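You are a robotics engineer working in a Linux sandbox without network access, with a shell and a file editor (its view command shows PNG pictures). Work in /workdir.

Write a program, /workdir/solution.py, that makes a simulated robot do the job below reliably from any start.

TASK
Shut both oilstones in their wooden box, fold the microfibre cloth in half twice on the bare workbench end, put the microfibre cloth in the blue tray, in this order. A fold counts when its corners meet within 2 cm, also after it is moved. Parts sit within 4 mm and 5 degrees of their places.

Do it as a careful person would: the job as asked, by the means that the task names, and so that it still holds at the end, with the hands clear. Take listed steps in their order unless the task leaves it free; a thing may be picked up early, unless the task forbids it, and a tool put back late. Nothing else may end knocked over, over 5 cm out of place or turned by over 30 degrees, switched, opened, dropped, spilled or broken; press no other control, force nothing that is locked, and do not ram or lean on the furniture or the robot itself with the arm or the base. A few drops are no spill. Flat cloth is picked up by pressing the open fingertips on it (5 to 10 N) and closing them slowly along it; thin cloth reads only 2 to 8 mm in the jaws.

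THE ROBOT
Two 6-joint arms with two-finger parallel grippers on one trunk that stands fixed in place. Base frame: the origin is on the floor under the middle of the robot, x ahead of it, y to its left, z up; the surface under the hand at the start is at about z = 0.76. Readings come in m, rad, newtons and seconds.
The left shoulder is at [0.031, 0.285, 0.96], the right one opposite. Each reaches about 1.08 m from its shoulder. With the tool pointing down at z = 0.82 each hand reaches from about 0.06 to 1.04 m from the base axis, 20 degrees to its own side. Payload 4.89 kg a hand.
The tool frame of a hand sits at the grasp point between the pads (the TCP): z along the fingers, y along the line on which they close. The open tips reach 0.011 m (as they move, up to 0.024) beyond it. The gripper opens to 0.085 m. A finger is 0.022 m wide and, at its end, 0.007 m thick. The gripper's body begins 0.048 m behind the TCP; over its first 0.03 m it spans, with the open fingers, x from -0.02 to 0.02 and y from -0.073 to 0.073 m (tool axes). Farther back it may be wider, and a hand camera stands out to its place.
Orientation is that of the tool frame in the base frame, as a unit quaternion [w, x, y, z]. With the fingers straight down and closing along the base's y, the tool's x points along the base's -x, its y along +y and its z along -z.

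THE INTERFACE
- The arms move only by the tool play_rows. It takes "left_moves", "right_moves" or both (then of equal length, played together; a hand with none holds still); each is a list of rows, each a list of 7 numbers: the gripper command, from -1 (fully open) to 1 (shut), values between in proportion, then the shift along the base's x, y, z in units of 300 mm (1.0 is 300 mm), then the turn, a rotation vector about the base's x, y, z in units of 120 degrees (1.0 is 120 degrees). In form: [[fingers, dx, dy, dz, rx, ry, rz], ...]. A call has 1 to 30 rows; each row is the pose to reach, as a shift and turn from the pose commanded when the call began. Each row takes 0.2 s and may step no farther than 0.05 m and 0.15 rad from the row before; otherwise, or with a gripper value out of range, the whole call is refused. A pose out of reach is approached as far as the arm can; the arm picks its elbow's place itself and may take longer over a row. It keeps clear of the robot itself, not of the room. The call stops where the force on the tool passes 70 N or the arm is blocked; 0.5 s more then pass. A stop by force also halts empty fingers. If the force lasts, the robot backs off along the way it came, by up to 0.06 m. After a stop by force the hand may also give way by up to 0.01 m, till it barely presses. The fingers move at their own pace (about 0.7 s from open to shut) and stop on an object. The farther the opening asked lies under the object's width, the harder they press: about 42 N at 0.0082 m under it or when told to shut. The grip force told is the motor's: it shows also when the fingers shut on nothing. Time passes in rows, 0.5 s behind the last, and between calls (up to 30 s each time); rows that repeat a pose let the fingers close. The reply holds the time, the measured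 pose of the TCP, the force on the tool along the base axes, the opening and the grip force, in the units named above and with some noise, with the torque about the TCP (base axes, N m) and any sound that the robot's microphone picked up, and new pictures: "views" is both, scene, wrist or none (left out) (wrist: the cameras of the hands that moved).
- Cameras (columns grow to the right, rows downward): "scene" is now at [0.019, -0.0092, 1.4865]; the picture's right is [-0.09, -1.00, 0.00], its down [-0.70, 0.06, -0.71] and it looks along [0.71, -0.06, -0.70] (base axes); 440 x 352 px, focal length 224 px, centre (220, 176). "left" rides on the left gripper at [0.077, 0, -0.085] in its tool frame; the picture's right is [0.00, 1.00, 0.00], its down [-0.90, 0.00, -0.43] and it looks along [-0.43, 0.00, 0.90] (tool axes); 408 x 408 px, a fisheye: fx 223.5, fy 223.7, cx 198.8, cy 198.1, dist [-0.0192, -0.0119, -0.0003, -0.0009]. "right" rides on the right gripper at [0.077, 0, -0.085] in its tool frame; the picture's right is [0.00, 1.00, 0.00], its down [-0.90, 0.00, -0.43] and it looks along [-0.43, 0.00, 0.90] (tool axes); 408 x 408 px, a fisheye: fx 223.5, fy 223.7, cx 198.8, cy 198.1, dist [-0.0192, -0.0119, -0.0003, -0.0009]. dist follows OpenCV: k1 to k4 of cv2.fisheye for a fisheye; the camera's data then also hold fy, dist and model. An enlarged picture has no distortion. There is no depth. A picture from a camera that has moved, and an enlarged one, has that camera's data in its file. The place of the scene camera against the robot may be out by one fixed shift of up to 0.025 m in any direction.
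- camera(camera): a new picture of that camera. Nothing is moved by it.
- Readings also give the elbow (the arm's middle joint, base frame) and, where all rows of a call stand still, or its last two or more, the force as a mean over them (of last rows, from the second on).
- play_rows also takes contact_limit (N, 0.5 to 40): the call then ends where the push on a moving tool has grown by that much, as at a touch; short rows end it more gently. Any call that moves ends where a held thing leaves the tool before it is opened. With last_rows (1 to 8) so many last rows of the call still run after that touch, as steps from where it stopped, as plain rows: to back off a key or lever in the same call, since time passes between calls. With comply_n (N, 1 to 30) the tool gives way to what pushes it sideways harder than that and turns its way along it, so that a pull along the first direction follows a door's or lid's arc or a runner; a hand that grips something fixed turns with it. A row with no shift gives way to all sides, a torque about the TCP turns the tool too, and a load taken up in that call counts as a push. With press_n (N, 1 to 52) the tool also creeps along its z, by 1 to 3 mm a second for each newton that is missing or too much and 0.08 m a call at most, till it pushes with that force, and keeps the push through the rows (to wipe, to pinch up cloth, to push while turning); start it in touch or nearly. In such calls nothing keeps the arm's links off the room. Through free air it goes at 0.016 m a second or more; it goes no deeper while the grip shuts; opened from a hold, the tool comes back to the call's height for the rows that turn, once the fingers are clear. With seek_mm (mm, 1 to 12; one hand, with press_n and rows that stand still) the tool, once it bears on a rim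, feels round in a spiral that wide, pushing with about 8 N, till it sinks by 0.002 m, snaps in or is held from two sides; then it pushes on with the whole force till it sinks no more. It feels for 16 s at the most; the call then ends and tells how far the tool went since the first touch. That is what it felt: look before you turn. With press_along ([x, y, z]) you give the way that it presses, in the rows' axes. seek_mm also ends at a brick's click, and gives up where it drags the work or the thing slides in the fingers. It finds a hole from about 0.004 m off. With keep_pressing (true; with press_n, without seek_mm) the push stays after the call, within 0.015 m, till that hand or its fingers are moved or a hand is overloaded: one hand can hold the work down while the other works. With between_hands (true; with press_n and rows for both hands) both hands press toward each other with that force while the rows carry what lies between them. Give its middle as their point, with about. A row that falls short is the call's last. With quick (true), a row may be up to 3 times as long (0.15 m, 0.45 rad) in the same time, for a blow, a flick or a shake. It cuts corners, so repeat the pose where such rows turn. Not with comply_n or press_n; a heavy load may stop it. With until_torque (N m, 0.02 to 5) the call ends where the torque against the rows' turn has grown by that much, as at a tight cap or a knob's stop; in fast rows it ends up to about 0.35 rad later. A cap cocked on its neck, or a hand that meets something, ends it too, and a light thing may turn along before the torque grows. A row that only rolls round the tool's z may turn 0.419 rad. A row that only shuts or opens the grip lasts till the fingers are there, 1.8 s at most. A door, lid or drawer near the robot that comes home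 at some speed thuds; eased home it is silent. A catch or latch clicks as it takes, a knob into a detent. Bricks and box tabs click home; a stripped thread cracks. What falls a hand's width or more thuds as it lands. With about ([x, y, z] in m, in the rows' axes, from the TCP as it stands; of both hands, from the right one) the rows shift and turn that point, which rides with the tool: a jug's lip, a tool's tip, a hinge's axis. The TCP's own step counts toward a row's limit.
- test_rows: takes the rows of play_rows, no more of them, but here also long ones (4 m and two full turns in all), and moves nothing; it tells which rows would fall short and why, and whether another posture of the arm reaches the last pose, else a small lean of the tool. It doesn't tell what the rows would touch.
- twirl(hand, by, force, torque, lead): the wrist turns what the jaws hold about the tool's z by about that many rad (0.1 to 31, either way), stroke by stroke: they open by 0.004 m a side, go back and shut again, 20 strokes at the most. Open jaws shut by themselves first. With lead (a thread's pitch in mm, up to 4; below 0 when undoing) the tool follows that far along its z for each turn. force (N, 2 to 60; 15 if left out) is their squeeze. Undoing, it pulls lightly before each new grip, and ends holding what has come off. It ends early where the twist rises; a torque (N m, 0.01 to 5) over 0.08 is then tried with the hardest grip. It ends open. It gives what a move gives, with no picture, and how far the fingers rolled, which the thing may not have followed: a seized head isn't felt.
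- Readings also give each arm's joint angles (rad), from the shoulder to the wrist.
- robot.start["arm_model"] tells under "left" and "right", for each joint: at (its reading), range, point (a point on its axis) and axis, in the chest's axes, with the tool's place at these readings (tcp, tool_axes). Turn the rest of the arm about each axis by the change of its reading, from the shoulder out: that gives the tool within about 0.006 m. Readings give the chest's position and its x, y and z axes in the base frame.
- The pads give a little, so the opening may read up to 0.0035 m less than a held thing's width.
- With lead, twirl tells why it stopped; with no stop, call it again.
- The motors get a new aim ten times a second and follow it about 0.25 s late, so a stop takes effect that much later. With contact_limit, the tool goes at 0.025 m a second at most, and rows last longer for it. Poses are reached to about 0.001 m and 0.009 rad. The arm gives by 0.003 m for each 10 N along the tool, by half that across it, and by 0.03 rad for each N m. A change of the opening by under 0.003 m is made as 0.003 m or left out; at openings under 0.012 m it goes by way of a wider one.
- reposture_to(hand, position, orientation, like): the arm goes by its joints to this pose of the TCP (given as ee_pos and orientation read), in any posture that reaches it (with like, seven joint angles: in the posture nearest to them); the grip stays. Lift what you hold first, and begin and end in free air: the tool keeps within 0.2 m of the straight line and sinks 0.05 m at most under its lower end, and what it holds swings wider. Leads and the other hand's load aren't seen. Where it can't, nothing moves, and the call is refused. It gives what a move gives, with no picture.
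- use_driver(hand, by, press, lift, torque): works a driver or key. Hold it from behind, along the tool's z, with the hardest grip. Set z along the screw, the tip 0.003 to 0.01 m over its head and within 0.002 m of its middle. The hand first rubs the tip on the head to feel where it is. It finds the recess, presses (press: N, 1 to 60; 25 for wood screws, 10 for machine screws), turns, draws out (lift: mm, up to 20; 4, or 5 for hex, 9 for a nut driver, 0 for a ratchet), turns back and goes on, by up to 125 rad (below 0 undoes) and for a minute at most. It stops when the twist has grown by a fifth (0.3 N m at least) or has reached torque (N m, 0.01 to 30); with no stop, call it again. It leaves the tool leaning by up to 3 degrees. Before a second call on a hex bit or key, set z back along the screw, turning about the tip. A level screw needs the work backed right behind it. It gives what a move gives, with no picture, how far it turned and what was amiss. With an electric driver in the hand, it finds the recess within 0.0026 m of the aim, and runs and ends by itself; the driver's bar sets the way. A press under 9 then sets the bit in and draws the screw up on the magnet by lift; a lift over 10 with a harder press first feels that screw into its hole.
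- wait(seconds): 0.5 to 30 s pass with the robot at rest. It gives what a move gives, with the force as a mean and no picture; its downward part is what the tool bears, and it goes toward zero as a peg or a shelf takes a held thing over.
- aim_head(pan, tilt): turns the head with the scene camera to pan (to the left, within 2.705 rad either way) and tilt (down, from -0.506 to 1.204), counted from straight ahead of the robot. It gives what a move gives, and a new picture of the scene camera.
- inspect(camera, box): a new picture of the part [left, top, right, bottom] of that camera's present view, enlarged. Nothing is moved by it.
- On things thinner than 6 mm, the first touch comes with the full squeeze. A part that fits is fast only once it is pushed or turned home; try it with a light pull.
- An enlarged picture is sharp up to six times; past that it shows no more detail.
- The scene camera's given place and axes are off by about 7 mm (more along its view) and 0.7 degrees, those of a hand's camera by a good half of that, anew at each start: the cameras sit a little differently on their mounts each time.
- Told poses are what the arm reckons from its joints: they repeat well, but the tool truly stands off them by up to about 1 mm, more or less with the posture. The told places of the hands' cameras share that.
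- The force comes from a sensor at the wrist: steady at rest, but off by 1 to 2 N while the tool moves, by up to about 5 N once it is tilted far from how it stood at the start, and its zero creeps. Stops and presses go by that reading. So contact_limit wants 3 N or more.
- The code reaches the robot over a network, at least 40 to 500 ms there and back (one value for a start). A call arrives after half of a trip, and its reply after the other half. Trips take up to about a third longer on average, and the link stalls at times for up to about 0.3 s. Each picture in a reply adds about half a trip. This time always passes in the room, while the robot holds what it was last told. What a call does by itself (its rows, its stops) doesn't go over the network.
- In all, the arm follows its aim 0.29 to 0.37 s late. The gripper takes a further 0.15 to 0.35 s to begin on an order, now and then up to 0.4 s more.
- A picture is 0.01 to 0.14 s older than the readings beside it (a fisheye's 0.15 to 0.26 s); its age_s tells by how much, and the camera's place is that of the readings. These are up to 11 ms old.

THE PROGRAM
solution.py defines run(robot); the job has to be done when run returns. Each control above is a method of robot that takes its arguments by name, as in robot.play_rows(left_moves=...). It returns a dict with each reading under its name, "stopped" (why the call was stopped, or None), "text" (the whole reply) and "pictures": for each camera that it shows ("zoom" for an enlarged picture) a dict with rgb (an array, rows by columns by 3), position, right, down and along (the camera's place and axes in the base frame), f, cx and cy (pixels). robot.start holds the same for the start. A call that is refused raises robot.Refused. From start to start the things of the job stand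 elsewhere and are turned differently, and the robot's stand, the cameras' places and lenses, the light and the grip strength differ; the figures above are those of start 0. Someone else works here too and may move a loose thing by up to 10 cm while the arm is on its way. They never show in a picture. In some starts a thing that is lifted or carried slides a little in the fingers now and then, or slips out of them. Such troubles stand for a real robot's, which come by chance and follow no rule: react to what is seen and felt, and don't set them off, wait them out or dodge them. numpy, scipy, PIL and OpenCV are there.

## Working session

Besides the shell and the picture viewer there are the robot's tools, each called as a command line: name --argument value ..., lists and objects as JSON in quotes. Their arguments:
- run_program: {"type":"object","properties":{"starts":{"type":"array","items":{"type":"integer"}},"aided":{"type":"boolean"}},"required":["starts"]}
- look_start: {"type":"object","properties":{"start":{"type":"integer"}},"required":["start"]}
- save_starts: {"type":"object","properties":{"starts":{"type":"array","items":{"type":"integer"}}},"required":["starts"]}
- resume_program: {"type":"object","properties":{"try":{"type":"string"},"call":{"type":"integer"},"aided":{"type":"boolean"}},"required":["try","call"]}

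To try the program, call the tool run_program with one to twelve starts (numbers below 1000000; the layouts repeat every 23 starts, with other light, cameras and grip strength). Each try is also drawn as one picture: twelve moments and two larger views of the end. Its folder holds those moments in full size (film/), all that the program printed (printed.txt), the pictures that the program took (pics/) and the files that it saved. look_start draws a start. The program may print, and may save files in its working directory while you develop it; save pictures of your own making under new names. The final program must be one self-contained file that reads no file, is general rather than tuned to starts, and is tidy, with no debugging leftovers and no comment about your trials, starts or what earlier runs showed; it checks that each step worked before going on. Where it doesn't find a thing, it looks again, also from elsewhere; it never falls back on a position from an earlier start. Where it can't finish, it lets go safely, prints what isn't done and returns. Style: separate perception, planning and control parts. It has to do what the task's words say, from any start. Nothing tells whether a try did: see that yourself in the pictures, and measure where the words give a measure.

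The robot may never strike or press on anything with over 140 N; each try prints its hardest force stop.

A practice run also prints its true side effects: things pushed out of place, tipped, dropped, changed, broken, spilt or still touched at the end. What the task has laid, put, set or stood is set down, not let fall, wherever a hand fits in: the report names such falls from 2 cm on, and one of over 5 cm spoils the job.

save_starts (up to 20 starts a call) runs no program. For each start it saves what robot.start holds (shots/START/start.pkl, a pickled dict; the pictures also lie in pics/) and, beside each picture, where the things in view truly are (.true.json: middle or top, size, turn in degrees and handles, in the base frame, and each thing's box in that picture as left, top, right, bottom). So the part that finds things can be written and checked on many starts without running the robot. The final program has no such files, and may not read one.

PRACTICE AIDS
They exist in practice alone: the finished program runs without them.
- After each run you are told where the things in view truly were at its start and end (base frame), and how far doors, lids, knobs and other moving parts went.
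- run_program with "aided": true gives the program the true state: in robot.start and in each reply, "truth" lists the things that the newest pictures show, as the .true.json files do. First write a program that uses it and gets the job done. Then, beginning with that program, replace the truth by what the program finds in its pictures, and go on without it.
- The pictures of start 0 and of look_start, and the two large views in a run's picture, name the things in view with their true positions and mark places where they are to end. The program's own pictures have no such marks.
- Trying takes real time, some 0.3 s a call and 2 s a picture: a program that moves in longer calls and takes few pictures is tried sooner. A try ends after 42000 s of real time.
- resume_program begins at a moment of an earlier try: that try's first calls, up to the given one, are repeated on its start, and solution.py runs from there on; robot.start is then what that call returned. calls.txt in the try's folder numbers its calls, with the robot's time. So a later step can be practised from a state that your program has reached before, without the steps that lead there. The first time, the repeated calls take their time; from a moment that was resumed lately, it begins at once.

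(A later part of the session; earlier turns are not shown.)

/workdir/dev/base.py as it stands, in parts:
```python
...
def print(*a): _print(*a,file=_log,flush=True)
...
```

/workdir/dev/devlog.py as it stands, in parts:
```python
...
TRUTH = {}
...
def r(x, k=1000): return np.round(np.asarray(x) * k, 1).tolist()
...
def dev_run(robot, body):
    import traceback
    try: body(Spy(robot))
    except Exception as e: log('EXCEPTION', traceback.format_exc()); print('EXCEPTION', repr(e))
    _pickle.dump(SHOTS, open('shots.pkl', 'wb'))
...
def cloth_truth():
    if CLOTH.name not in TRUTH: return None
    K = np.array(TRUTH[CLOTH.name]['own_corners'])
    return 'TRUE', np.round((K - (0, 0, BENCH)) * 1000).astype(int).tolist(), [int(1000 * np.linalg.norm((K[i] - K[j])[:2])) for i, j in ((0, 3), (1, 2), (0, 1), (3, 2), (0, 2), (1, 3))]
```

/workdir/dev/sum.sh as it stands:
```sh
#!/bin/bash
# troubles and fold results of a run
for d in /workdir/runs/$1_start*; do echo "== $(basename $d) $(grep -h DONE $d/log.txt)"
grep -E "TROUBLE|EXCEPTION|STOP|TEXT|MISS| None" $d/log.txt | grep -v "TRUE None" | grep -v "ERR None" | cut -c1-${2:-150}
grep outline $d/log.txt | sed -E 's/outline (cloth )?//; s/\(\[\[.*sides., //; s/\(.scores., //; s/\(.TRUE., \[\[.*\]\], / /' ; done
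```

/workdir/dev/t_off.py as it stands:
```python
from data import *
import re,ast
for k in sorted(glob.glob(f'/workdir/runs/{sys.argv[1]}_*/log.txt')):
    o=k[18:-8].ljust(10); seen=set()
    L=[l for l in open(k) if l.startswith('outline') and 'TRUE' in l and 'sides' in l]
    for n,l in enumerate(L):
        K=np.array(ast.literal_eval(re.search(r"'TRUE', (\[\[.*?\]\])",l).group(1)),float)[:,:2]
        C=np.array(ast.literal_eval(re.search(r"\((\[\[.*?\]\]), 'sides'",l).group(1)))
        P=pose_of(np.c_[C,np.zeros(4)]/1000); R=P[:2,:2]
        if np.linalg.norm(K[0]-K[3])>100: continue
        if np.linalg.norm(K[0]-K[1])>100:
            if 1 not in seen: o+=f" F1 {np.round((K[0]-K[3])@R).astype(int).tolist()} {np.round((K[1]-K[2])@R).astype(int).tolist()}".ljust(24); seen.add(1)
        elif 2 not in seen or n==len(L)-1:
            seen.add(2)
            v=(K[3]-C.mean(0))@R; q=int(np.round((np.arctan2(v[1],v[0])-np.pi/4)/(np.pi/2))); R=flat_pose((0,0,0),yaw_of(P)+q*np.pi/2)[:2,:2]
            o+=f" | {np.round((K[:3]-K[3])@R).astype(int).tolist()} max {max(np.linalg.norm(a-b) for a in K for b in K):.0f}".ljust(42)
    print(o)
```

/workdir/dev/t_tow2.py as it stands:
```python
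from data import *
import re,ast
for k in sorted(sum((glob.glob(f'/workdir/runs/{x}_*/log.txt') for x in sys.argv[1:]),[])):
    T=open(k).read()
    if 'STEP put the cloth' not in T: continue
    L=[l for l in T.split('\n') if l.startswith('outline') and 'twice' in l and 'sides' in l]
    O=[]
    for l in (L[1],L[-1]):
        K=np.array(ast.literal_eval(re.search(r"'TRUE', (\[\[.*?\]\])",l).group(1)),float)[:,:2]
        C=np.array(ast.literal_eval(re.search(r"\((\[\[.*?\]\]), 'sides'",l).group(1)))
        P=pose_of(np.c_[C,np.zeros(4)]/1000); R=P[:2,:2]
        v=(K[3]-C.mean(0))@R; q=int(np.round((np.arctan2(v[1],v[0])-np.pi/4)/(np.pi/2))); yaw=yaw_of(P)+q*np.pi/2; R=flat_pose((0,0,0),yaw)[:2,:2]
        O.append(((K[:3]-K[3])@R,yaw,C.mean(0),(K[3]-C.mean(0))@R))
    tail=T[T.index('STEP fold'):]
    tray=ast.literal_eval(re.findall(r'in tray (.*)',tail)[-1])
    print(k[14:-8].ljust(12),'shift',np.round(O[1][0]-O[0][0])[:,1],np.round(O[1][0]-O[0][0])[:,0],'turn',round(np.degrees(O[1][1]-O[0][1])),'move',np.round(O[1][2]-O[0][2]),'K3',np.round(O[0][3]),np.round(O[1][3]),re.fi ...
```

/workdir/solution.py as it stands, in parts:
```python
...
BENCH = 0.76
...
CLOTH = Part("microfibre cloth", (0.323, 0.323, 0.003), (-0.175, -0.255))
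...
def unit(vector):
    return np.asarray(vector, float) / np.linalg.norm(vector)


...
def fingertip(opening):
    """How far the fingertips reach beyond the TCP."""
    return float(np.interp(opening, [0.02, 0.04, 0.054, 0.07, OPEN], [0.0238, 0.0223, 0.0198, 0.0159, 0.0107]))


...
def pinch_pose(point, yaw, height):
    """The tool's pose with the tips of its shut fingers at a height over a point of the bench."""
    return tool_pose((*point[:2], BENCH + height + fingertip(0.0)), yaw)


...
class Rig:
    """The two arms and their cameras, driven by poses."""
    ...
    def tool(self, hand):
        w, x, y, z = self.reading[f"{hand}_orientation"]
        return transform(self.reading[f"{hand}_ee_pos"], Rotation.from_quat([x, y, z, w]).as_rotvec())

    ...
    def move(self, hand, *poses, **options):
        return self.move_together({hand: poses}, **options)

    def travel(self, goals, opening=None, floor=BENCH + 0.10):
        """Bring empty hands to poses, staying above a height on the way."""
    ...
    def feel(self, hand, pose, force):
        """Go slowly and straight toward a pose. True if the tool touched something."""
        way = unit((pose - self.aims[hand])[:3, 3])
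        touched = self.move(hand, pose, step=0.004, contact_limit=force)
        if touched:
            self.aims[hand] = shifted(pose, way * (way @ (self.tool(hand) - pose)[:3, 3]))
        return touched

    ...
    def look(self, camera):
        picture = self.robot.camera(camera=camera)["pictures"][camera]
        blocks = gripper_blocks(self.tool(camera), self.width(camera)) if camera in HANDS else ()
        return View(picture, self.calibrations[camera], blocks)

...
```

```bash
cd /workdir && bash dev/sum.sh 033 170 | head -120; cd dev; python t_off.py 033; python t_tow2.py 033
```

```text
== 033_start69 DONE 284.3
microfibre cloth [327.1, 326.6, 324.3, 327.5]) (0.6, 0.82))  [322, 323, 324, 322, 461, 451])
folded once [328.9, 163.0, 325.2, 155.9]) (0.01, 0.84))  [5, 8, 320, 323, 328, 315])
folded twice [158.8, 173.3, 160.3, 160.9]) (0.0, 0.82))  [4, 7, 3, 6, 10, 2])
folded twice [159.6, 174.4, 163.0, 162.8]) (0.0, 0.85))  [4, 7, 3, 6, 10, 2])
folded twice [169.8, 174.6, 165.1, 163.9]) (0.0, 0.88))  [5, 8, 2, 5, 10, 3])
== 033_start70 DONE 263.1
microfibre cloth [325.4, 322.0, 330.7, 326.3]) (0.0, 0.82))  [322, 318, 323, 322, 458, 452])
folded once [328.1, 164.9, 326.5, 159.0]) (0.06, 0.83))  [8, 10, 320, 323, 330, 312])
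folded twice [162.0, 174.1, 165.6, 161.0]) (0.02, 0.83))  [6, 7, 3, 4, 6, 8])
folded twice [163.9, 173.6, 162.4, 162.9]) (0.0, 0.86))  [6, 7, 3, 4, 6, 8])
folded twice [172.5, 177.3, 167.2, 166.1]) (0.56, 0.89))  [6, 6, 4, 2, 4, 8])
== 033_start72 DONE 306.9
microfibre cloth [324.2, 326.0, 321.8, 324.6]) (0.56, 0.81))  [323, 323, 323, 323, 461, 451])
folded once [327.8, 161.3, 324.6, 157.7]) (0.04, 0.82))  [8, 10, 320, 323, 330, 313])
folded twice [160.9, 171.1, 162.6, 157.1]) (0.0, 0.83))  [5, 9, 2, 5, 7, 8])
folded twice [160.9, 172.4, 163.6, 158.9]) (0.04, 0.85))  [5, 9, 2, 5, 7, 8])
folded twice [159.5, 174.6, 166.2, 164.7]) (0.4, 0.88))  [2, 8, 6, 4, 2, 7])
== 033_start74 DONE 287.7
microfibre cloth [325.6, 325.8, 325.6, 327.0]) (0.0, 0.84))  [323, 323, 324, 323, 461, 452])
folded once [328.3, 161.1, 325.7, 156.9]) (0.03, 0.84))  [6, 8, 321, 323, 329, 315])
folded twice [160.7, 173.1, 163.2, 163.0]) (0.0, 0.84))  [4, 8, 5, 1, 5, 8])
folded twice [161.8, 176.2, 164.6, 163.0]) (0.0, 0.86))  [4, 8, 5, 1, 5, 8])
folded twice [170.2, 176.8, 168.3, 166.1]) (0.0, 0.9))  [4, 6, 7, 3, 2, 9])
== 033_start76 DONE 303.5
microfibre cloth [324.9, 327.4, 324.8, 327.5]) (0.68, 0.84))  [323, 323, 322, 322, 461, 451])
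folded once [328.3, 161.9, 324.7, 158.0]) (0.02, 0.85))  [6, 7, 321, 322, 329, 315])
folded twice [159.0, 173.0, 162.5, 160.0]) (0.0, 0.84))  [5, 9, 4, 7, 12, 2])
folded twice [159.9, 174.4, 161.5, 162.0]) (0.04, 0.85))  [5, 9, 4, 7, 12, 2])
folded twice [168.7, 175.1, 166.7, 163.0]) (0.0, 0.89))  [5, 10, 2, 8, 12, 2])
== 033_start78 DONE 289.4
microfibre cloth [325.3, 326.0, 324.0, 325.1]) (0.0, 0.82))  [322, 323, 323, 323, 461, 452])
folded once [328.4, 162.6, 325.4, 161.0]) (0.03, 0.83))  [6, 9, 320, 323, 329, 314])
folded twice [159.1, 173.2, 161.5, 162.0]) (0.0, 0.84))  [6, 7, 5, 5, 10, 5])
folded twice [159.0, 174.3, 161.4, 163.1]) (0.05, 0.86))  [6, 7, 5, 5, 10, 5])
folded twice [169.6, 175.8, 166.0, 166.0]) (0.15, 0.89))  [5, 7, 6, 4, 9, 5])
== 033_start80 DONE 299.1
microfibre cloth [326.4, 326.4, 325.2, 330.4]) (0.0, 0.84))  [323, 323, 323, 322, 462, 451])
folded once [327.8, 161.6, 326.0, 160.9]) (0.02, 0.84))  [7, 8, 322, 323, 330, 315])
folded twice [164.0, 170.9, 163.3, 165.3]) (0.01, 0.83))  [7, 9, 4, 5, 11, 6])
folded twice [164.8, 172.3, 164.8, 172.3]) (0.04, 0.84))  [7, 9, 4, 5, 11, 6])
folded twice [173.0, 173.6, 169.3, 166.9]) (0.08, 0.88))  [8, 9, 3, 8, 8, 10])
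== 033_start83 DONE 268.5
microfibre cloth [324.6, 326.2, 326.3, 326.7]) (0.0, 0.83))  [323, 323, 324, 323, 462, 452])
folded once [328.0, 160.9, 325.9, 159.9]) (0.01, 0.84))  [5, 8, 320, 324, 328, 316])
folded twice [163.5, 172.2, 163.1, 162.8]) (0.0, 0.83))  [7, 8, 2, 3, 8, 5])
folded twice [160.3, 173.0, 163.0, 163.7]) (0.0, 0.85))  [7, 8, 2, 3, 8, 5])
folded twice [168.7, 168.9, 166.9, 164.7]) (0.0, 0.91))  [8, 10, 2, 9, 8, 8])
== 033_start85 DONE 289.8
TROUBLE the fingers did not get hold of the long oilstone
microfibre cloth [325.6, 328.1, 323.1, 327.0]) (0.0, 0.83))  [322, 323, 323, 322, 461, 452])
folded once [328.4, 162.8, 326.3, 156.0]) (0.0, 0.85))  [7, 8, 321, 323, 330, 314])
folded twice [160.5, 173.5, 163.2, 159.7]) (0.0, 0.85))  [7, 8, 2, 2, 7, 8])
folded twice [161.8, 173.5, 163.5, 161.9]) (0.0, 0.87))  [7, 8, 2, 2, 7, 8])
folded twice [170.4, 173.7, 168.0, 165.9]) (0.74, 0.91))  [6, 7, 4, 5, 3, 10])
== 033_start87 DONE 256.8
microfibre cloth [325.7, 327.4, 324.6, 326.5]) (0.04, 0.82))  [322, 322, 323, 322, 460, 451])
folded once [328.6, 160.9, 324.8, 157.8]) (0.0, 0.84))  [5, 7, 321, 322, 327, 315])
folded twice [158.3, 172.5, 163.5, 160.9]) (0.0, 0.84))  [5, 11, 3, 4, 9, 7])
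folded twice [159.9, 172.5, 165.3, 160.9]) (0.0, 0.85))  [5, 11, 3, 4, 9, 7])
folded twice [159.7, 174.4, 171.9, 166.0]) (0.09, 0.92))  [4, 11, 4, 5, 7, 7])
== 033_start88 DONE 305.8
TROUBLE the fingers did not get hold of the long oilstone
microfibre cloth [325.4, 324.5, 323.7, 327.2]) (0.02, 0.79))  [323, 322, 323, 322, 460, 452])
folded once [327.2, 159.6, 324.0, 158.0]) (0.02, 0.82))  [6, 9, 320, 323, 329, 314])
folded twice [165.1, 173.2, 158.4, 160.1]) (0.0, 0.81))  [6, 2, 3, 7, 1, 9])
folded twice [167.7, 174.6, 161.8, 162.0]) (0.0, 0.87))  [6, 2, 3, 7, 1, 9])
folded twice [178.0, 175.0, 165.5, 165.7]) (0.24, 0.86))  [5, 3, 5, 7, 2, 10])
== 033_start90 DONE 313.0
microfibre cloth [326.0, 327.9, 324.5, 328.9]) (0.0, 0.84))  [323, 323, 324, 323, 461, 452])
folded once [329.0, 161.0, 325.9, 157.9]) (0.01, 0.86))  [7, 8, 322, 323, 330, 315])
folded twice [160.1, 171.3, 163.6, 163.7]) (0.02, 0.85))  [6, 9, 2, 4, 10, 5])
folded twice [164.4, 174.5, 164.6, 164.6]) (0.04, 0.86))  [6, 9, 2, 4, 10, 5])
folded twice [170.6, 173.2, 169.6, 166.9]) (0.56, 0.89))  [5, 9, 2, 3, 7, 7])
start69    F1 [-3, 5] [-1, 8]      | [[-1, 4], [-2, 1], [-2, -6]] max 10     | [[0, 5], [-2, 3], [0, -5]] max 10      
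start70    F1 [-2, 8] [2, 10]      | [[0, 6], [-4, 8], [-4, 1]] max 9        | [[2, 6], [-2, 8], [0, 2]] max 8        
start72    F1 [-4, 7] [2, 10]      | [[-2, 5], [-3, 7], [-5, -2]] max 9      | [[-2, 1], [-4, 6], [-4, -2]] max 8     
start74    F1 [-3, 6] [-3, 8]      | [[0, 5], [-4, 8], [-1, 0]] max 9        | [[2, 4], [-3, 9], [0, 3]] max 9        
start76    F1 [-1, 6] [0, 7]       | [[1, 5], [-2, 2], [-2, -7]] max 12      | [[3, 4], [1, 2], [2, -8]] max 12       
start78    F1 [-1, 6] [2, 9]       | [[1, 6], [-4, 4], [-4, -3]] max 10      | [[2, 5], [-5, 4], [-2, -4]] max 9      
start80    F1 [0, 7] [2, 8]        | [[0, 7], [4, 5], [4, -4]] max 12        | [[4, 7], [7, 8], [8, -1]] max 11       
start83    F1 [4, 4] [1, 8]        | [[5, 5], [3, 5], [2, -3]] max 9         | [[8, 3], [7, 5], [9, -5]] max 10       
start85    F1 [-2, 7] [1, 9]       | [[0, 7], [-2, 8], [-2, 0]] max 9        | [[2, 6], [1, 10], [3, 4]] max 10       
start87    F1 [0, 5] [-2, 7]       | [[1, 5], [-2, 7], [0, -4]] max 11       | [[3, 3], [1, 7], [4, -4]] max 11       
start88    F1 [-1, 6] [0, 9]       | [[1, 6], [2, 9], [1, 7]] max 9          | [[2, 5], [2, 10], [3, 7]] max 10       
start90    F1 [-2, 7] [2, 8]       | [[0, 6], [2, 5], [2, -4]] max 10        | [[1, 5], [1, 7], [3, -3]] max 9        
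033_start69  shift [1. 2. 1.] [ 1. -0.  2.] turn -5 move [  -4. -552.] K3 [76. 76.] [75. 76.] ['7.4'] ['[12.0]']
033_start70  shift [-0.  0.  1.] [3. 2. 4.] turn 8 move [ -26. -531.] K3 [79. 72.] [75. 73.] ['6.9'] ['[12.7]']
033_start72  shift [-5. -1. -0.] [-1. -1.  1.] turn -18 move [  18. -467.] K3 [80. 72.] [77. 72.] ['6.7'] ['[11.7]']
033_start74  shift [-1.  1.  3.] [2. 0. 1.] turn -6 move [  -1. -584.] K3 [77. 72.] [76. 71.] ['7.2'] ['[13.3]']
033_start76  shift [-1. -0. -1.] [1. 3. 4.] turn -8 move [ -10. -563.] K3 [75. 77.] [73. 78.] ['7.1'] ['[12.4]']
033_start78  shift [-1. -0. -1.] [ 1. -1.  2.] turn 6 move [ -13. -581.] K3 [78. 74.] [78. 77.] ['7.3'] ['[12.9]']
033_start80  shift [0. 3. 4.] [3. 2. 4.] turn -5 move [ -13. -592.] K3 [72. 74.] [68. 73.] ['7.4'] ['[12.0]']
033_start83  shift [-2.  0. -2.] [2. 4. 7.] turn 80 move [ 184. -567.] K3 [73. 74.] [67. 76.] ['7.4'] ['[11.6]']
033_start85  shift [-1.  2.  4.] [2. 3. 5.] turn 71 move [ 153. -583.] K3 [76. 73.] [74. 71.] ['7.1'] ['[13.2]']
033_start87  shift [-2.  0. -0.] [2. 3. 4.] turn -17 move [ -17. -525.] K3 [76. 75.] [70. 74.] ['6.3'] ['[14.1]']
033_start88  shift [-1.  1. -0.] [1. 0. 2.] turn 3 move [ -16. -553.] K3 [75. 68.] [73. 68.] ['6.8'] ['[14.0]']
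033_start90  shift [-1.  2.  1.] [ 1. -1.  1.] turn 10 move [  34. -564.] K3 [73. 76.] [72. 75.] ['6.9'] ['[12.8]']
```

```bash
cd /workdir && cat src/e2_plan_cloth.py; grep -h "outline" runs/033_start83/log.txt runs/033_start87/log.txt | cut -c1-600
```

```text
@dataclass(frozen=True)
class Grip:
    """Where a hand takes the cloth for a fold."""
    hand: str
    corner: int     # the corner that it carries
    target: int     # the corner that this is to meet
    turn: float     # the hand's yaw against the cloth's
    ahead: float    # how far ahead of the corner the hand is


@dataclass(frozen=True)
class Fold:
    """How the cloth is folded in half."""
    result: Part
    grips: tuple
    way: float      # the direction in which the flap goes over, against the cloth's yaw
    short: float    # how far short of the other edge the fingers let go, as the pinched cloth springs out
    aside: float    # how far to the left the flap is laid, as it will have the shorter way round the next crease
    release: float  # the height of the fingertips as they let go


FOLDS = {CLOTH: Fold(HALVED, (Grip("left", 0, 3, -np.pi / 2, 0.02), Grip("right", 1, 2, np.pi / 2, 0.02)),
                     way=0.0, short=0.033, aside=0.006, release=0.014),
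         HALVED: Fold(QUARTERED, (Grip("left", 2, 3, 0.0, -0.078),),
                      way=np.pi / 2, short=0.029, aside=0.0, release=0.022)}


def pinch_pose(point, yaw, height):
    """The tool's pose with the tips of its shut fingers at a height over a point of the bench."""
    return tool_pose((*point[:2], BENCH + height + fingertip(0.0)), yaw)


def scoop_pose(point, yaw, heading):
    """A pinch on a thick edge that faces along a heading, tilted so that the outer finger gets the lowest layer too."""
    return turned(pinch_pose(point, yaw, 0.0), 0.21 * direction(heading + np.pi / 2), point)


def fold_pose(fold, grip, yaw, corner, beyond, height):
    """The pose of a hand in a fold, by a corner of the cloth and some way beyond it along the flap's way."""
    point = corner + grip.ahead * direction(yaw + grip.turn) + beyond * direction(yaw + fold.way)
    return pinch_pose(point, yaw + grip.turn, height)


def arch(start, end, rise=0.105, count=22):
    """Poses from one to another over a hump."""
    shares = np.linspace(0, 1, count + 1)[1:]
    heights = np.interp(shares, (0, 0.15, 0.35, 0.5, 0.65, 0.85, 1), (0, 0.45, 0.9, 1, 0.9, 0.45, 0))
    return [shifted(start, share * (end - start)[:3, 3] + rise * height * UP) for share, height in zip(shares, heights)]


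def tow_curve(start, heading, end, final, first, second, bow):
    """The middles and headings of something that is towed along a cubic curve, bowed toward the robot."""
    s = np.linspace(0, 1, 60)[:, None]
    a, b = start + first * direction(heading), end - second * direction(final)
    middles = ((1 - s) ** 3 * start + 3 * s * (1 - s) ** 2 * a + 3 * s ** 2 * (1 - s) * b + s ** 3 * end
               - 16 * s ** 2 * (1 - s) ** 2 * bow * direction(0.0))
    return middles, np.unwrap(bearing(np.gradient(middles, axis=0, edge_order=2).T))


def plan_tow(start, heading, tray, box, front):
    """How to tow the folded cloth round the box and squarely into the tray, without leaving the bench at its front."""
    distance = np.linalg.norm(tray[:3, 3] - start)
    if distance < 0.15:
        return np.linspace(start, tray[:3, 3]), np.full(50, heading)
    obstacle = apply(box, np.array(list(product(np.linspace(-0.5, 0.5, 7), (-0.5, 0.5), [0.0]))) * BOX.size)

    def cost(curve):
        middles, headings = curve
        steps = np.linalg.norm(np.diff(middles, axis=0), axis=1)
        offsets = ((obstacle - middles[:, None]) @ (1, 1j, 0)) * np.exp(-1j * headings)[:, None]
        clearance = np.maximum(abs(offsets.real), abs(offsets.imag)).min() - QUARTERED.size[0] / 2
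        skew = nearest_angle(headings[-1] - yaw_of(tray), 0.0, np.pi / 2)
        return (100 * max(0.03 - clearance, 0.0) + 30 * max(front + 0.07 - middles[:, 0].min(), 0.0) + 4 * skew ** 2
                + 0.1 * (np.diff(headings) ** 2 / steps).sum() + steps.sum())

    finals = [nearest_angle(yaw_of(tray), side, np.pi / 2) + skew
              for side in (heading, heading + np.pi / 2) for skew in np.linspace(-0.3, 0.3, 7)]
    lengths = distance * np.linspace(0.15, 0.9, 6)
    return min((tow_curve(start, heading, tray[:3, 3], *choice)
                for choice in product(finals, lengths, lengths, (0.0, 0.03, 0.06, 0.09))), key=cost)


def tow_poses(grip, middles, headings):
    """The tool's poses that tow the cloth along a curve: low over the bench, above the tray's rim, then down."""
    leads = np.linspace(0.065, 0.052, len(middles))     # of the hand on the cloth's middle, which springs forward at last
    points = middles + [lead * direction(heading) for lead, heading in zip(leads, headings)]
    gone = np.append(0.0, np.linalg.norm(np.diff(points, axis=0), axis=1).cumsum())
    poses, first = [], grip[2, 3] - fingertip(0.0) - BENCH
    for at in np.linspace(0, gone[-1], int(gone[-1] / 0.013) + 2)[1:]:
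        x, y, heading = (np.interp(at, gone, values) for values in (points[:, 0], points[:, 1], headings))
        height = min(np.interp(at, (0, 0.05, 0.15), (first, max(first, 0.031), 0.046)),
                     np.interp(gone[-1] - at, (0, 0.06, 0.12), (0.021, 0.036, 0.046)))
        poses.append(pinch_pose((x, y), tool_coordinates(grip)[3] + heading - headings[0], height))
    return route([grip, poses[0]], 0.015) + poses[1:]


outline microfibre cloth ([[595.8, 290.3], [610.2, -33.9], [936.3, -26.9], [922.4, 299.1]], 'sides', [324.6, 326.2, 326.3, 326.7]) ('scores', (0.0, 0.83)) ('TRUE', [[597, 290, 3], [612, -34, 4], [935, -25, 3], [920, 298, 5]], [323, 323, 324, 323, 462, 452])
outline cloth folded once ([[634.7, 287.5], [645.7, -40.3], [806.0, -27.6], [794.3, 298.1]], 'sides', [328.0, 160.9, 325.9, 159.9]) ('scores', (0.01, 0.84)) ('TRUE', [[796, 297, 14], [804, -23, 16], [803, -31, 3], [792, 293, 5]], [5, 8, 320, 324, 328, 316])
outline cloth folded twice ([[634.5, 282.5], [642.1, 119.2], [814.2, 124.2], [797.2, 286.5]], 'sides', [163.5, 172.2, 163.1, 162.8]) ('scores', (0.0, 0.83)) ('TRUE', [[797, 287, 11], [795, 287, 17], [794, 279, 26], [792, 282, 4]], [7, 8, 2, 3, 8, 5])
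outline cloth folded twice ([[634.9, 284.3], [641.7, 124.2], [814.6, 125.0], [798.6, 287.3]], 'sides', [160.3, 173.0, 163.0, 163.7]) ('scores', (0.0, 0.85)) ('TRUE', [[797, 287, 11], [795, 287, 17], [794, 279, 26], [792, 282, 4]], [7, 8, 2, 3, 8, 5])
outline cloth folded twice ([[810.3, -432.3], [977.4, -455.2], [1002.9, -288.3], [837.0, -269.7]], 'sides', [168.7, 168.9, 166.9, 164.7]) ('scores', (0.0, 0.91)) ('TRUE', [[839, -276, 13], [837, -276, 19], [847, -276, 29], [841, -284, 8]], [8, 10, 2, 9, 8, 8])
outline microfibre cloth ([[548.8, 269.3], [646.4, -41.4], [960.2, 51.8], [862.1, 361.2]], 'sides', [325.7, 327.4, 324.6, 326.5]) ('scores', (0.04, 0.82)) ('TRUE', [[551, 269, 3], [649, -39, 4], [958, 53, 3], [860, 360, 5]], [322, 322, 323, 322, 460, 451])
outline cloth folded once ([[551.1, 265.5], [647.3, -48.7], [798.0, 7.8], [700.1, 317.5]], 'sides', [328.6, 160.9, 324.8, 157.8]) ('scores', (0.0, 0.84)) ('TRUE', [[701, 318, 10], [795, 11, 15], [799, 5, 3], [703, 313, 4]], [5, 7, 321, 322, 327, 315])
outline cloth folded twice ([[554.6, 256.0], [603.0, 105.3], [768.1, 155.3], [707.3, 307.1]], 'sides', [158.3, 172.5, 163.5, 160.9]) ('scores', (0.0, 0.84)) ('TRUE', [[705, 307, 9], [702, 308, 16], [707, 298, 25], [706, 302, 3]], [5, 11, 3, 4, 9, 7])
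outline cloth folded twice ([[554.0, 258.1], [602.6, 105.8], [767.9, 155.4], [706.7, 308.9]], 'sides', [159.9, 172.5, 165.3, 160.9]) ('scores', (0.0, 0.85)) ('TRUE', [[705, 307, 9], [702, 308, 16], [707, 298, 25], [706, 302, 3]], [5, 11, 3, 4, 9, 7])
outline cloth folded twice ([[551.3, -236.5], [559.6, -395.9], [733.8, -404.6], [717.4, -233.5]], 'sides', [159.7, 174.4, 171.9, 166.0]) ('scores', (0.09, 0.92)) ('TRUE', [[711, -239, 12], [709, -235, 19], [712, -246, 28], [708, -242, 7]], [4, 11, 4, 5, 7, 7])
```

```bash
cd /workdir && cat dev/mkres.py; cat src/f_control.py; tail -8 runs/033_start83/calls.txt | cut -c1-200; tail -8 runs/033_start87/calls.txt | cut -c1-200
```

```text
# builds a solution that resumes after the folds: mkres.py 'override code' run ...
import sys,re,pickle,glob,numpy as np
state={}
for run in sys.argv[2:]:
    S=pickle.load(open(f'/workdir/runs/{run}/shots.pkl','rb')); T=open(f'/workdir/runs/{run}/log.txt').read()
    n=int(re.search(r'STEP fold the cloth twice (\d+)',T)[1]); d=[d for d in S if d['cam']=='right' and d['n']>n][0]
    tr=d['truth']; box=[x for x in S if x['n']<n and x['cam']=='right' and 'wooden box' in x['truth']][-1]['truth']['wooden box']
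    tray=tr.get('blue tray')
    state[int(run.split('start')[1])]=dict(mount=d['mount'].tolist(),wood=d['wood'].tolist(),box=(box['centre'],box['yaw']),tray=(tray['centre'],tray['yaw']),cloth=tr['microfibre cloth']['centre'],front=min(c[0] for c in S[0]['truth']['microfibre cloth']['own_corners']))
    print(run,n)
src=''.join(open(f).read() for f in sorted(glob.glob('/workdir/src/*.py')))+open('/workdir/dev/devlog.py').read()
src+=f'STATE={state!r}\n'+open(sys.argv[1]).read()+'''
def offsets(C):
    K=np.array(TRUTH[CLOTH.name]['own_corners'])[:,:2]; P=pose_of(C); v=(K[3]-C.mean(0)[:2])@P[:2,:2]
    q=int(np.round((np.arctan2(v[1],v[0])-np.pi/4)/(np.pi/2))); R=flat_pose((0,0,0),yaw_of(P)+q*np.pi/2)[:2,:2]
    return np.round((K[:3]-K[3])@R*1000).astype(int).tolist()
def body(robot):
    s=STATE[START]; rig=Rig(robot); rig.calibrations['right']=Calibration(np.array(s['mount']),np.array(s['wood']))
    bench=Workbench(rig); bench.load=(LID,); f=Folding(rig,bench)
    for part,(c,y) in ((BOX,s['box']),(TRAY,s['tray']),(CLOTH,(s['cloth'],0))): bench.poses[part]=flat_pose((*c[:2],BENCH),np.radians(y))
    f.front=min(s['front'],corners_of(TRAY,bench.poses[TRAY])[:,0].min())
    _,C=bench.outline('right',QUARTERED); a=offsets(C); carry=f.carry
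    def spy(paths):
        rig.look('right'); print('pinched',r(rig.width('right')),offsets(C),'z',r(rig.tool('right')[2,3]-fingertip(0)-BENCH)); return carry(paths)
    f.carry=spy; print('before',a); f.tow(C)
    _,C=bench.outline('right',QUARTERED); print('after',offsets(C),'middle',r(np.array(TRUTH[CLOTH.name]['centre'])[:2]-bench.poses[TRAY][:2,3]))
def run(robot): dev_run(robot, body)
'''
open('/workdir/solution.py','w').write(src)
# ================================================================ control

class Rig:
    """The two arms and their cameras, driven by poses."""

    def __init__(self, robot):
        self.robot = robot
        self.reading = robot.start
        self.jaws = {hand: OPEN for hand in HANDS}
        self.aims = {hand: self.tool(hand) for hand in HANDS}
        self.arms = {hand: Arm(robot.start, hand) for hand in HANDS}
        self.calibrations = {camera: Calibration() for camera in (*HANDS, "scene")}

    def tool(self, hand):
        w, x, y, z = self.reading[f"{hand}_orientation"]
        return transform(self.reading[f"{hand}_ee_pos"], Rotation.from_quat([x, y, z, w]).as_rotvec())

    def width(self, hand):
        return self.reading[f"{hand}_width"]

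    def play(self, paths, **options):
        """Run paths, lists of (pose, opening) by hand, side by side. True if something stopped them."""
        length = max(map(len, paths.values()))
        paths = {hand: path + path[-1:] * (length - len(path)) for hand, path in paths.items()}
        for first in range(0, length, 30):
            pieces = {hand: path[first:first + 30] for hand, path in paths.items()}
            rows = {f"{hand}_moves": [self.row(self.aims[hand], *stop) for stop in piece] for hand, piece in pieces.items()}
            try:
                self.reading = self.robot.play_rows(**rows, **options)
            except self.robot.Refused as refusal:
                raise Trouble(f"a move was refused ({refusal})") from refusal
            for hand, piece in pieces.items():
                aim, self.jaws[hand] = piece[-1]
                self.track(hand, aim, bool(self.reading["stopped"]) or "press_n" in options)
            if self.reading["stopped"]:
                return True
        return False

    def track(self, hand, aim, lost):
        """Keep an estimate of the commanded pose, which rows count from; single readings scatter about it."""
        aim = tool_coordinates(aim)
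        miss = tool_coordinates(self.tool(hand)) - aim
        at = aim + miss * (1.0 if lost or np.linalg.norm(miss[:3]) > 0.003 else 0.35)
        self.aims[hand] = tool_pose(at[:3], at[3], at[4:])

    @staticmethod
    def row(origin, pose, opening):
        shift = (pose[:3, 3] - origin[:3, 3]) / 0.3
        turn = Rotation.from_matrix(pose[:3, :3] @ origin[:3, :3].T).as_rotvec() / np.radians(120)
        return [float(value) for value in (1 - 2 * min(opening, OPEN) / OPEN, *shift, *turn)]

    def move_together(self, goals, opening=None, step=0.04, settle=0, **options):
        """Move hands through lists of poses. True if something stopped them."""
        paths = {}
        for hand, poses in goals.items():
            path = route([self.aims[hand], *poses], step)
            paths[hand] = [(pose, self.jaws[hand] if opening is None else opening)
                           for pose in path + path[-1:] * settle]
        return self.play(paths, **options)

    def move(self, hand, *poses, **options):
        return self.move_together({hand: poses}, **options)

    def travel(self, goals, opening=None, floor=BENCH + 0.10):
        """Bring empty hands to poses, staying above a height on the way."""
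        def raised(hand, pose):
            return self.arms[hand].within(shifted(pose, max(floor - pose[2, 3], 0.0) * UP))

        legs = {hand: [raised(hand, self.aims[hand]), raised(hand, goal), goal] for hand, goal in goals.items()}
        if self.move_together(legs, opening, settle=1):
            raise Trouble(f"the arm was stopped on its way ({self.reading['stopped']})")

    def feel(self, hand, pose, force):
        """Go slowly and straight toward a pose. True if the tool touched something."""
        way = unit((pose - self.aims[hand])[:3, 3])
        touched = self.move(hand, pose, step=0.004, contact_limit=force)
        if touched:
            self.aims[hand] = shifted(pose, way * (way @ (self.tool(hand) - pose)[:3, 3]))
        return touched

    def set_jaws(self, hands, opening):
        self.move_together({hand: [self.aims[hand]] for hand in hands}, opening, settle=2)

    def pinch(self, hands):
        """Press the open fingertips on what they touch, and draw them slowly together."""
        openings = np.arange(self.jaws[hands[0]], 0.0, -0.008)
        self.play({hand: [(self.aims[hand], opening) for opening in (*openings[[0, 0, 0]], *openings, *[0.0] * 5)]
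                   for hand in hands}, press_n=7)

    def withdraw(self, hands, opening, rise=0.05):
        """Let go, and lift the hands clear."""
        self.set_jaws(hands, opening)
        self.move_together({hand: [self.arms[hand].within(shifted(self.aims[hand], rise * UP))] for hand in hands}, step=0.02)

    def park(self, *hands):
        """Raise hands and take them back in front of their shoulders."""
        self.travel({hand: tool_pose((0.5, SIDE[hand] * 0.33, BENCH + 0.29), 0.0) for hand in hands}, OPEN, BENCH + 0.20)

    def stand_down(self):
        """Set down whatever the hands still hold, and take them clear."""
        for hand in HANDS:
            if self.jaws[hand] == 0.0:
                self.feel(hand, shifted(self.aims[hand], (BENCH - self.aims[hand][2, 3]) * UP), 4)
                self.withdraw([hand], 0.06)
        self.park(*HANDS)

    def look(self, camera):
        picture = self.robot.camera(camera=camera)["pictures"][camera]
        blocks = gripper_blocks(self.tool(camera), self.width(camera)) if camera in HANDS else ()
        return View(picture, self.calibrations[camera], blocks)

    def look_from(self, hand, pose):
        self.travel({hand: pose}, OPEN)
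        return self.look(hand)


125 259.0 s play_rows
126 260.9 s play_rows
127 262.4 s play_rows
128 266.7 s play_rows
129 266.8 s camera
130 268.5 s play_rows
131 268.6 s camera
132 272.8 s play_rows
127 249.3 s play_rows
128 251.0 s play_rows
129 252.5 s play_rows
130 255.0 s play_rows
131 255.1 s camera
132 256.8 s play_rows
133 256.9 s camera
134 259.8 s play_rows
```

View /workdir/runs/033_start87/film.png

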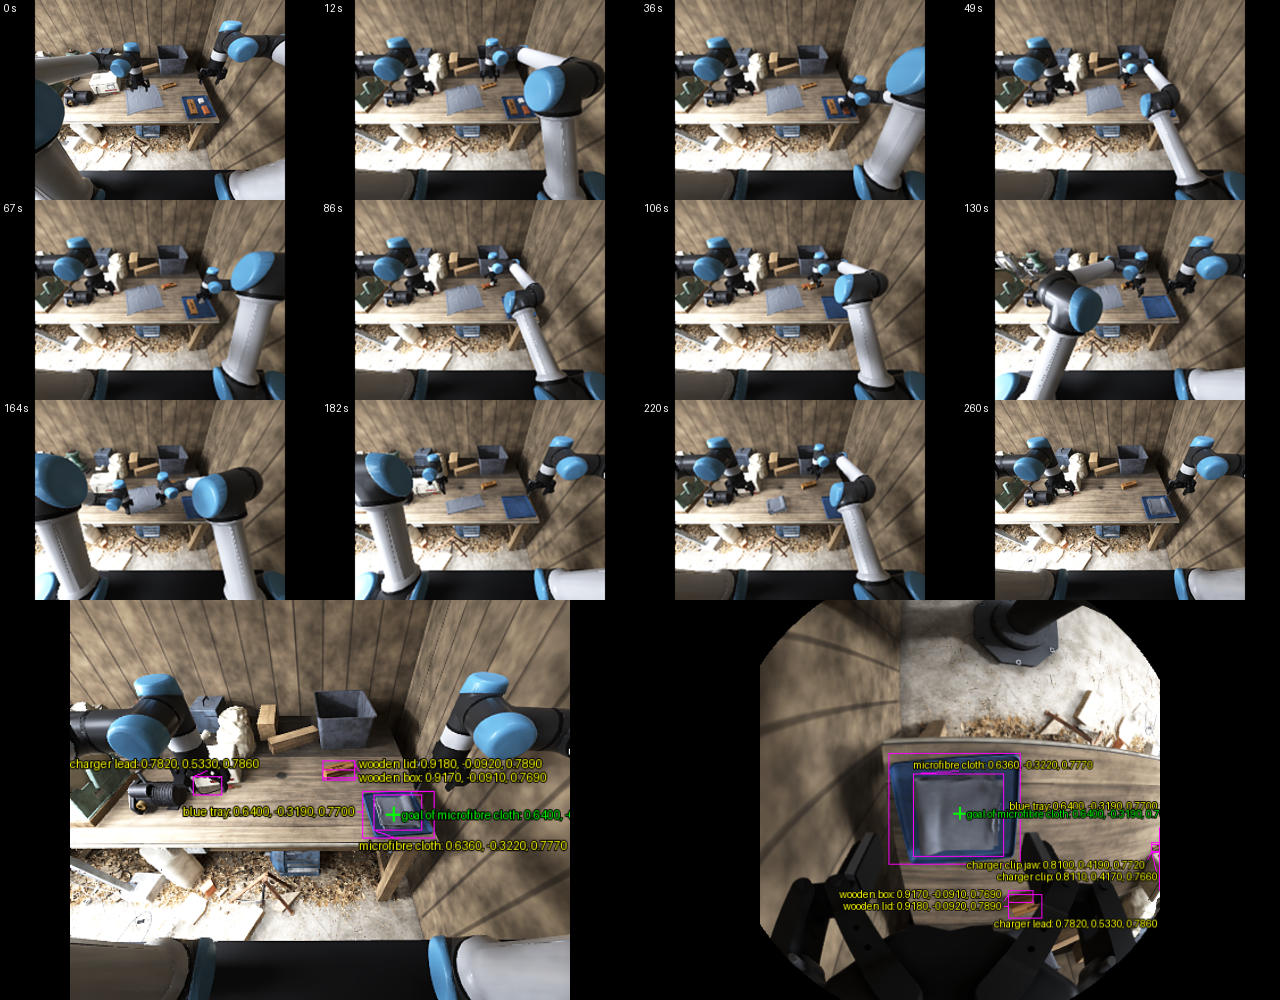

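```bash
cd /workdir && cat > dev/pat.py <<'EOF'
def body(robot):
    rig=Rig(robot)
    rig.look('right')
    K=np.array(TRUTH[CLOTH.name]['own_corners']); c=np.array(TRUTH[CLOTH.name]['centre'])
    print('before',cloth_truth())
    corner=K.mean(0); inward=unit((c-corner)*(1,1,0))
    for inset,force in ((0.015,10),(0.045,20)):
        p=corner+inset*inward
        rig.travel({'right':pinch_pose(p,0.0,0.045)},0.02)
        rig.feel('right',pinch_pose(p,0.0,0.0),force)
        rig.look('right'); print('pressed',r(rig.tool('right')[2,3]-fingertip(0.02)-BENCH),cloth_truth())
        rig.move('right',pinch_pose(p,0.0,0.08),step=0.01,settle=5)
        rig.look('right'); print('after',cloth_truth())
def run(robot): dev_run(robot, body)
EOF
cat src/*.py dev/devlog.py dev/pat.py > solution.py; python -c "import solution"; rm -f log.txt
```

```text
(no output)
```

resume_program --try "033_start87" --call 133 --aided true

```text
start 87: the program ran to its end; ended at 274 s after 11 calls; force stops 0; side effects: none; picture: runs/034_start87/film.png
truly, at the start (base frame, m): wooden box middle [0.917, -0.09, 0.769], turned -66.0 degrees; long oilstone middle [0.594, -0.373, 0.776], turned 6.0 degrees; short oilstone middle [0.696, -0.363, 0.776], turned 6.0 degrees; wooden lid middle [0.631, -0.269, 0.775], turned 2.0 degrees; microfibre cloth middle [0.76, 0.159, 0.763], its own corners [[0.551, 0.269, 0.763], [0.649, -0.039, 0.764], [0.958, 0.053, 0.763], [0.86, 0.36, 0.765]], 100% lying open; bare workbench end top [0.71, -0.04, 0.76], turned -90.0 degrees; hone tray top [0.64, -0.319, 0.764], turned 4.0 degrees; blue tray middle [0.64, -0.319, 0.77], turned 4.0 degrees; charger clip jaw middle [0.81, 0.419, 0.772], turned to -0.0 degrees (shut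 0.0, open 22.0); charger clip middle [0.811, 0.417, 0.766], turned -80.0 degrees
truly, at the end (base frame, m): wooden box middle [0.917, -0.091, 0.769], turned -66.0 degrees; long oilstone middle [0.906, -0.064, 0.78], turned -66.0 degrees; short oilstone middle [0.935, -0.132, 0.78], turned -67.0 degrees; wooden lid middle [0.918, -0.092, 0.789], turned -66.0 degrees; microfibre cloth middle [0.637, -0.321, 0.777], its own corners [[0.712, -0.237, 0.772], [0.709, -0.234, 0.778], [0.714, -0.244, 0.788], [0.708, -0.241, 0.767]], 27% lying open; bare workbench end top [0.71, -0.04, 0.76], turned -90.0 degrees; hone tray top [0.64, -0.319, 0.764], turned 4.0 degrees; blue tray middle [0.64, -0.319, 0.77], turned 4.0 degrees; charger clip jaw middle [0.81, 0.419, 0.772], turned to -0.0 degrees (shut 0.0, open 22.0); charger clip middle [0.811, 0.417, 0.766], turned -80.0 degrees; charger lead middle [0.782, 0.533, 0.786]
truly, parts that move: charger clip jaw turns from 0 (shut) to 22 (open) degrees: -0 at the start, -0 to -0 on the way, -0 at the end
before ('TRUE', [[711, -239, 12], [709, -235, 19], [712, -246, 28], [708, -242, 7]], [4, 11, 4, 5, 7, 7])
pressed 15.3 ('TRUE', [[712, -239, 9], [710, -235, 12], [713, -249, 20], [708, -243, 6]], [5, 14, 4, 7, 10, 8])
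after ('TRUE', [[711, -238, 12], [709, -234, 18], [713, -245, 28], [707, -241, 7]], [5, 11, 4, 7, 7, 7])
pressed 15.5 ('TRUE', [[712, -238, 14], [709, -235, 20], [710, -246, 28], [708, -242, 7]], [5, 11, 4, 4, 8, 7])
after ('TRUE', [[712, -237, 12], [709, -234, 18], [714, -244, 28], [708, -241, 7]], [5, 11, 4, 6, 7, 7])
```

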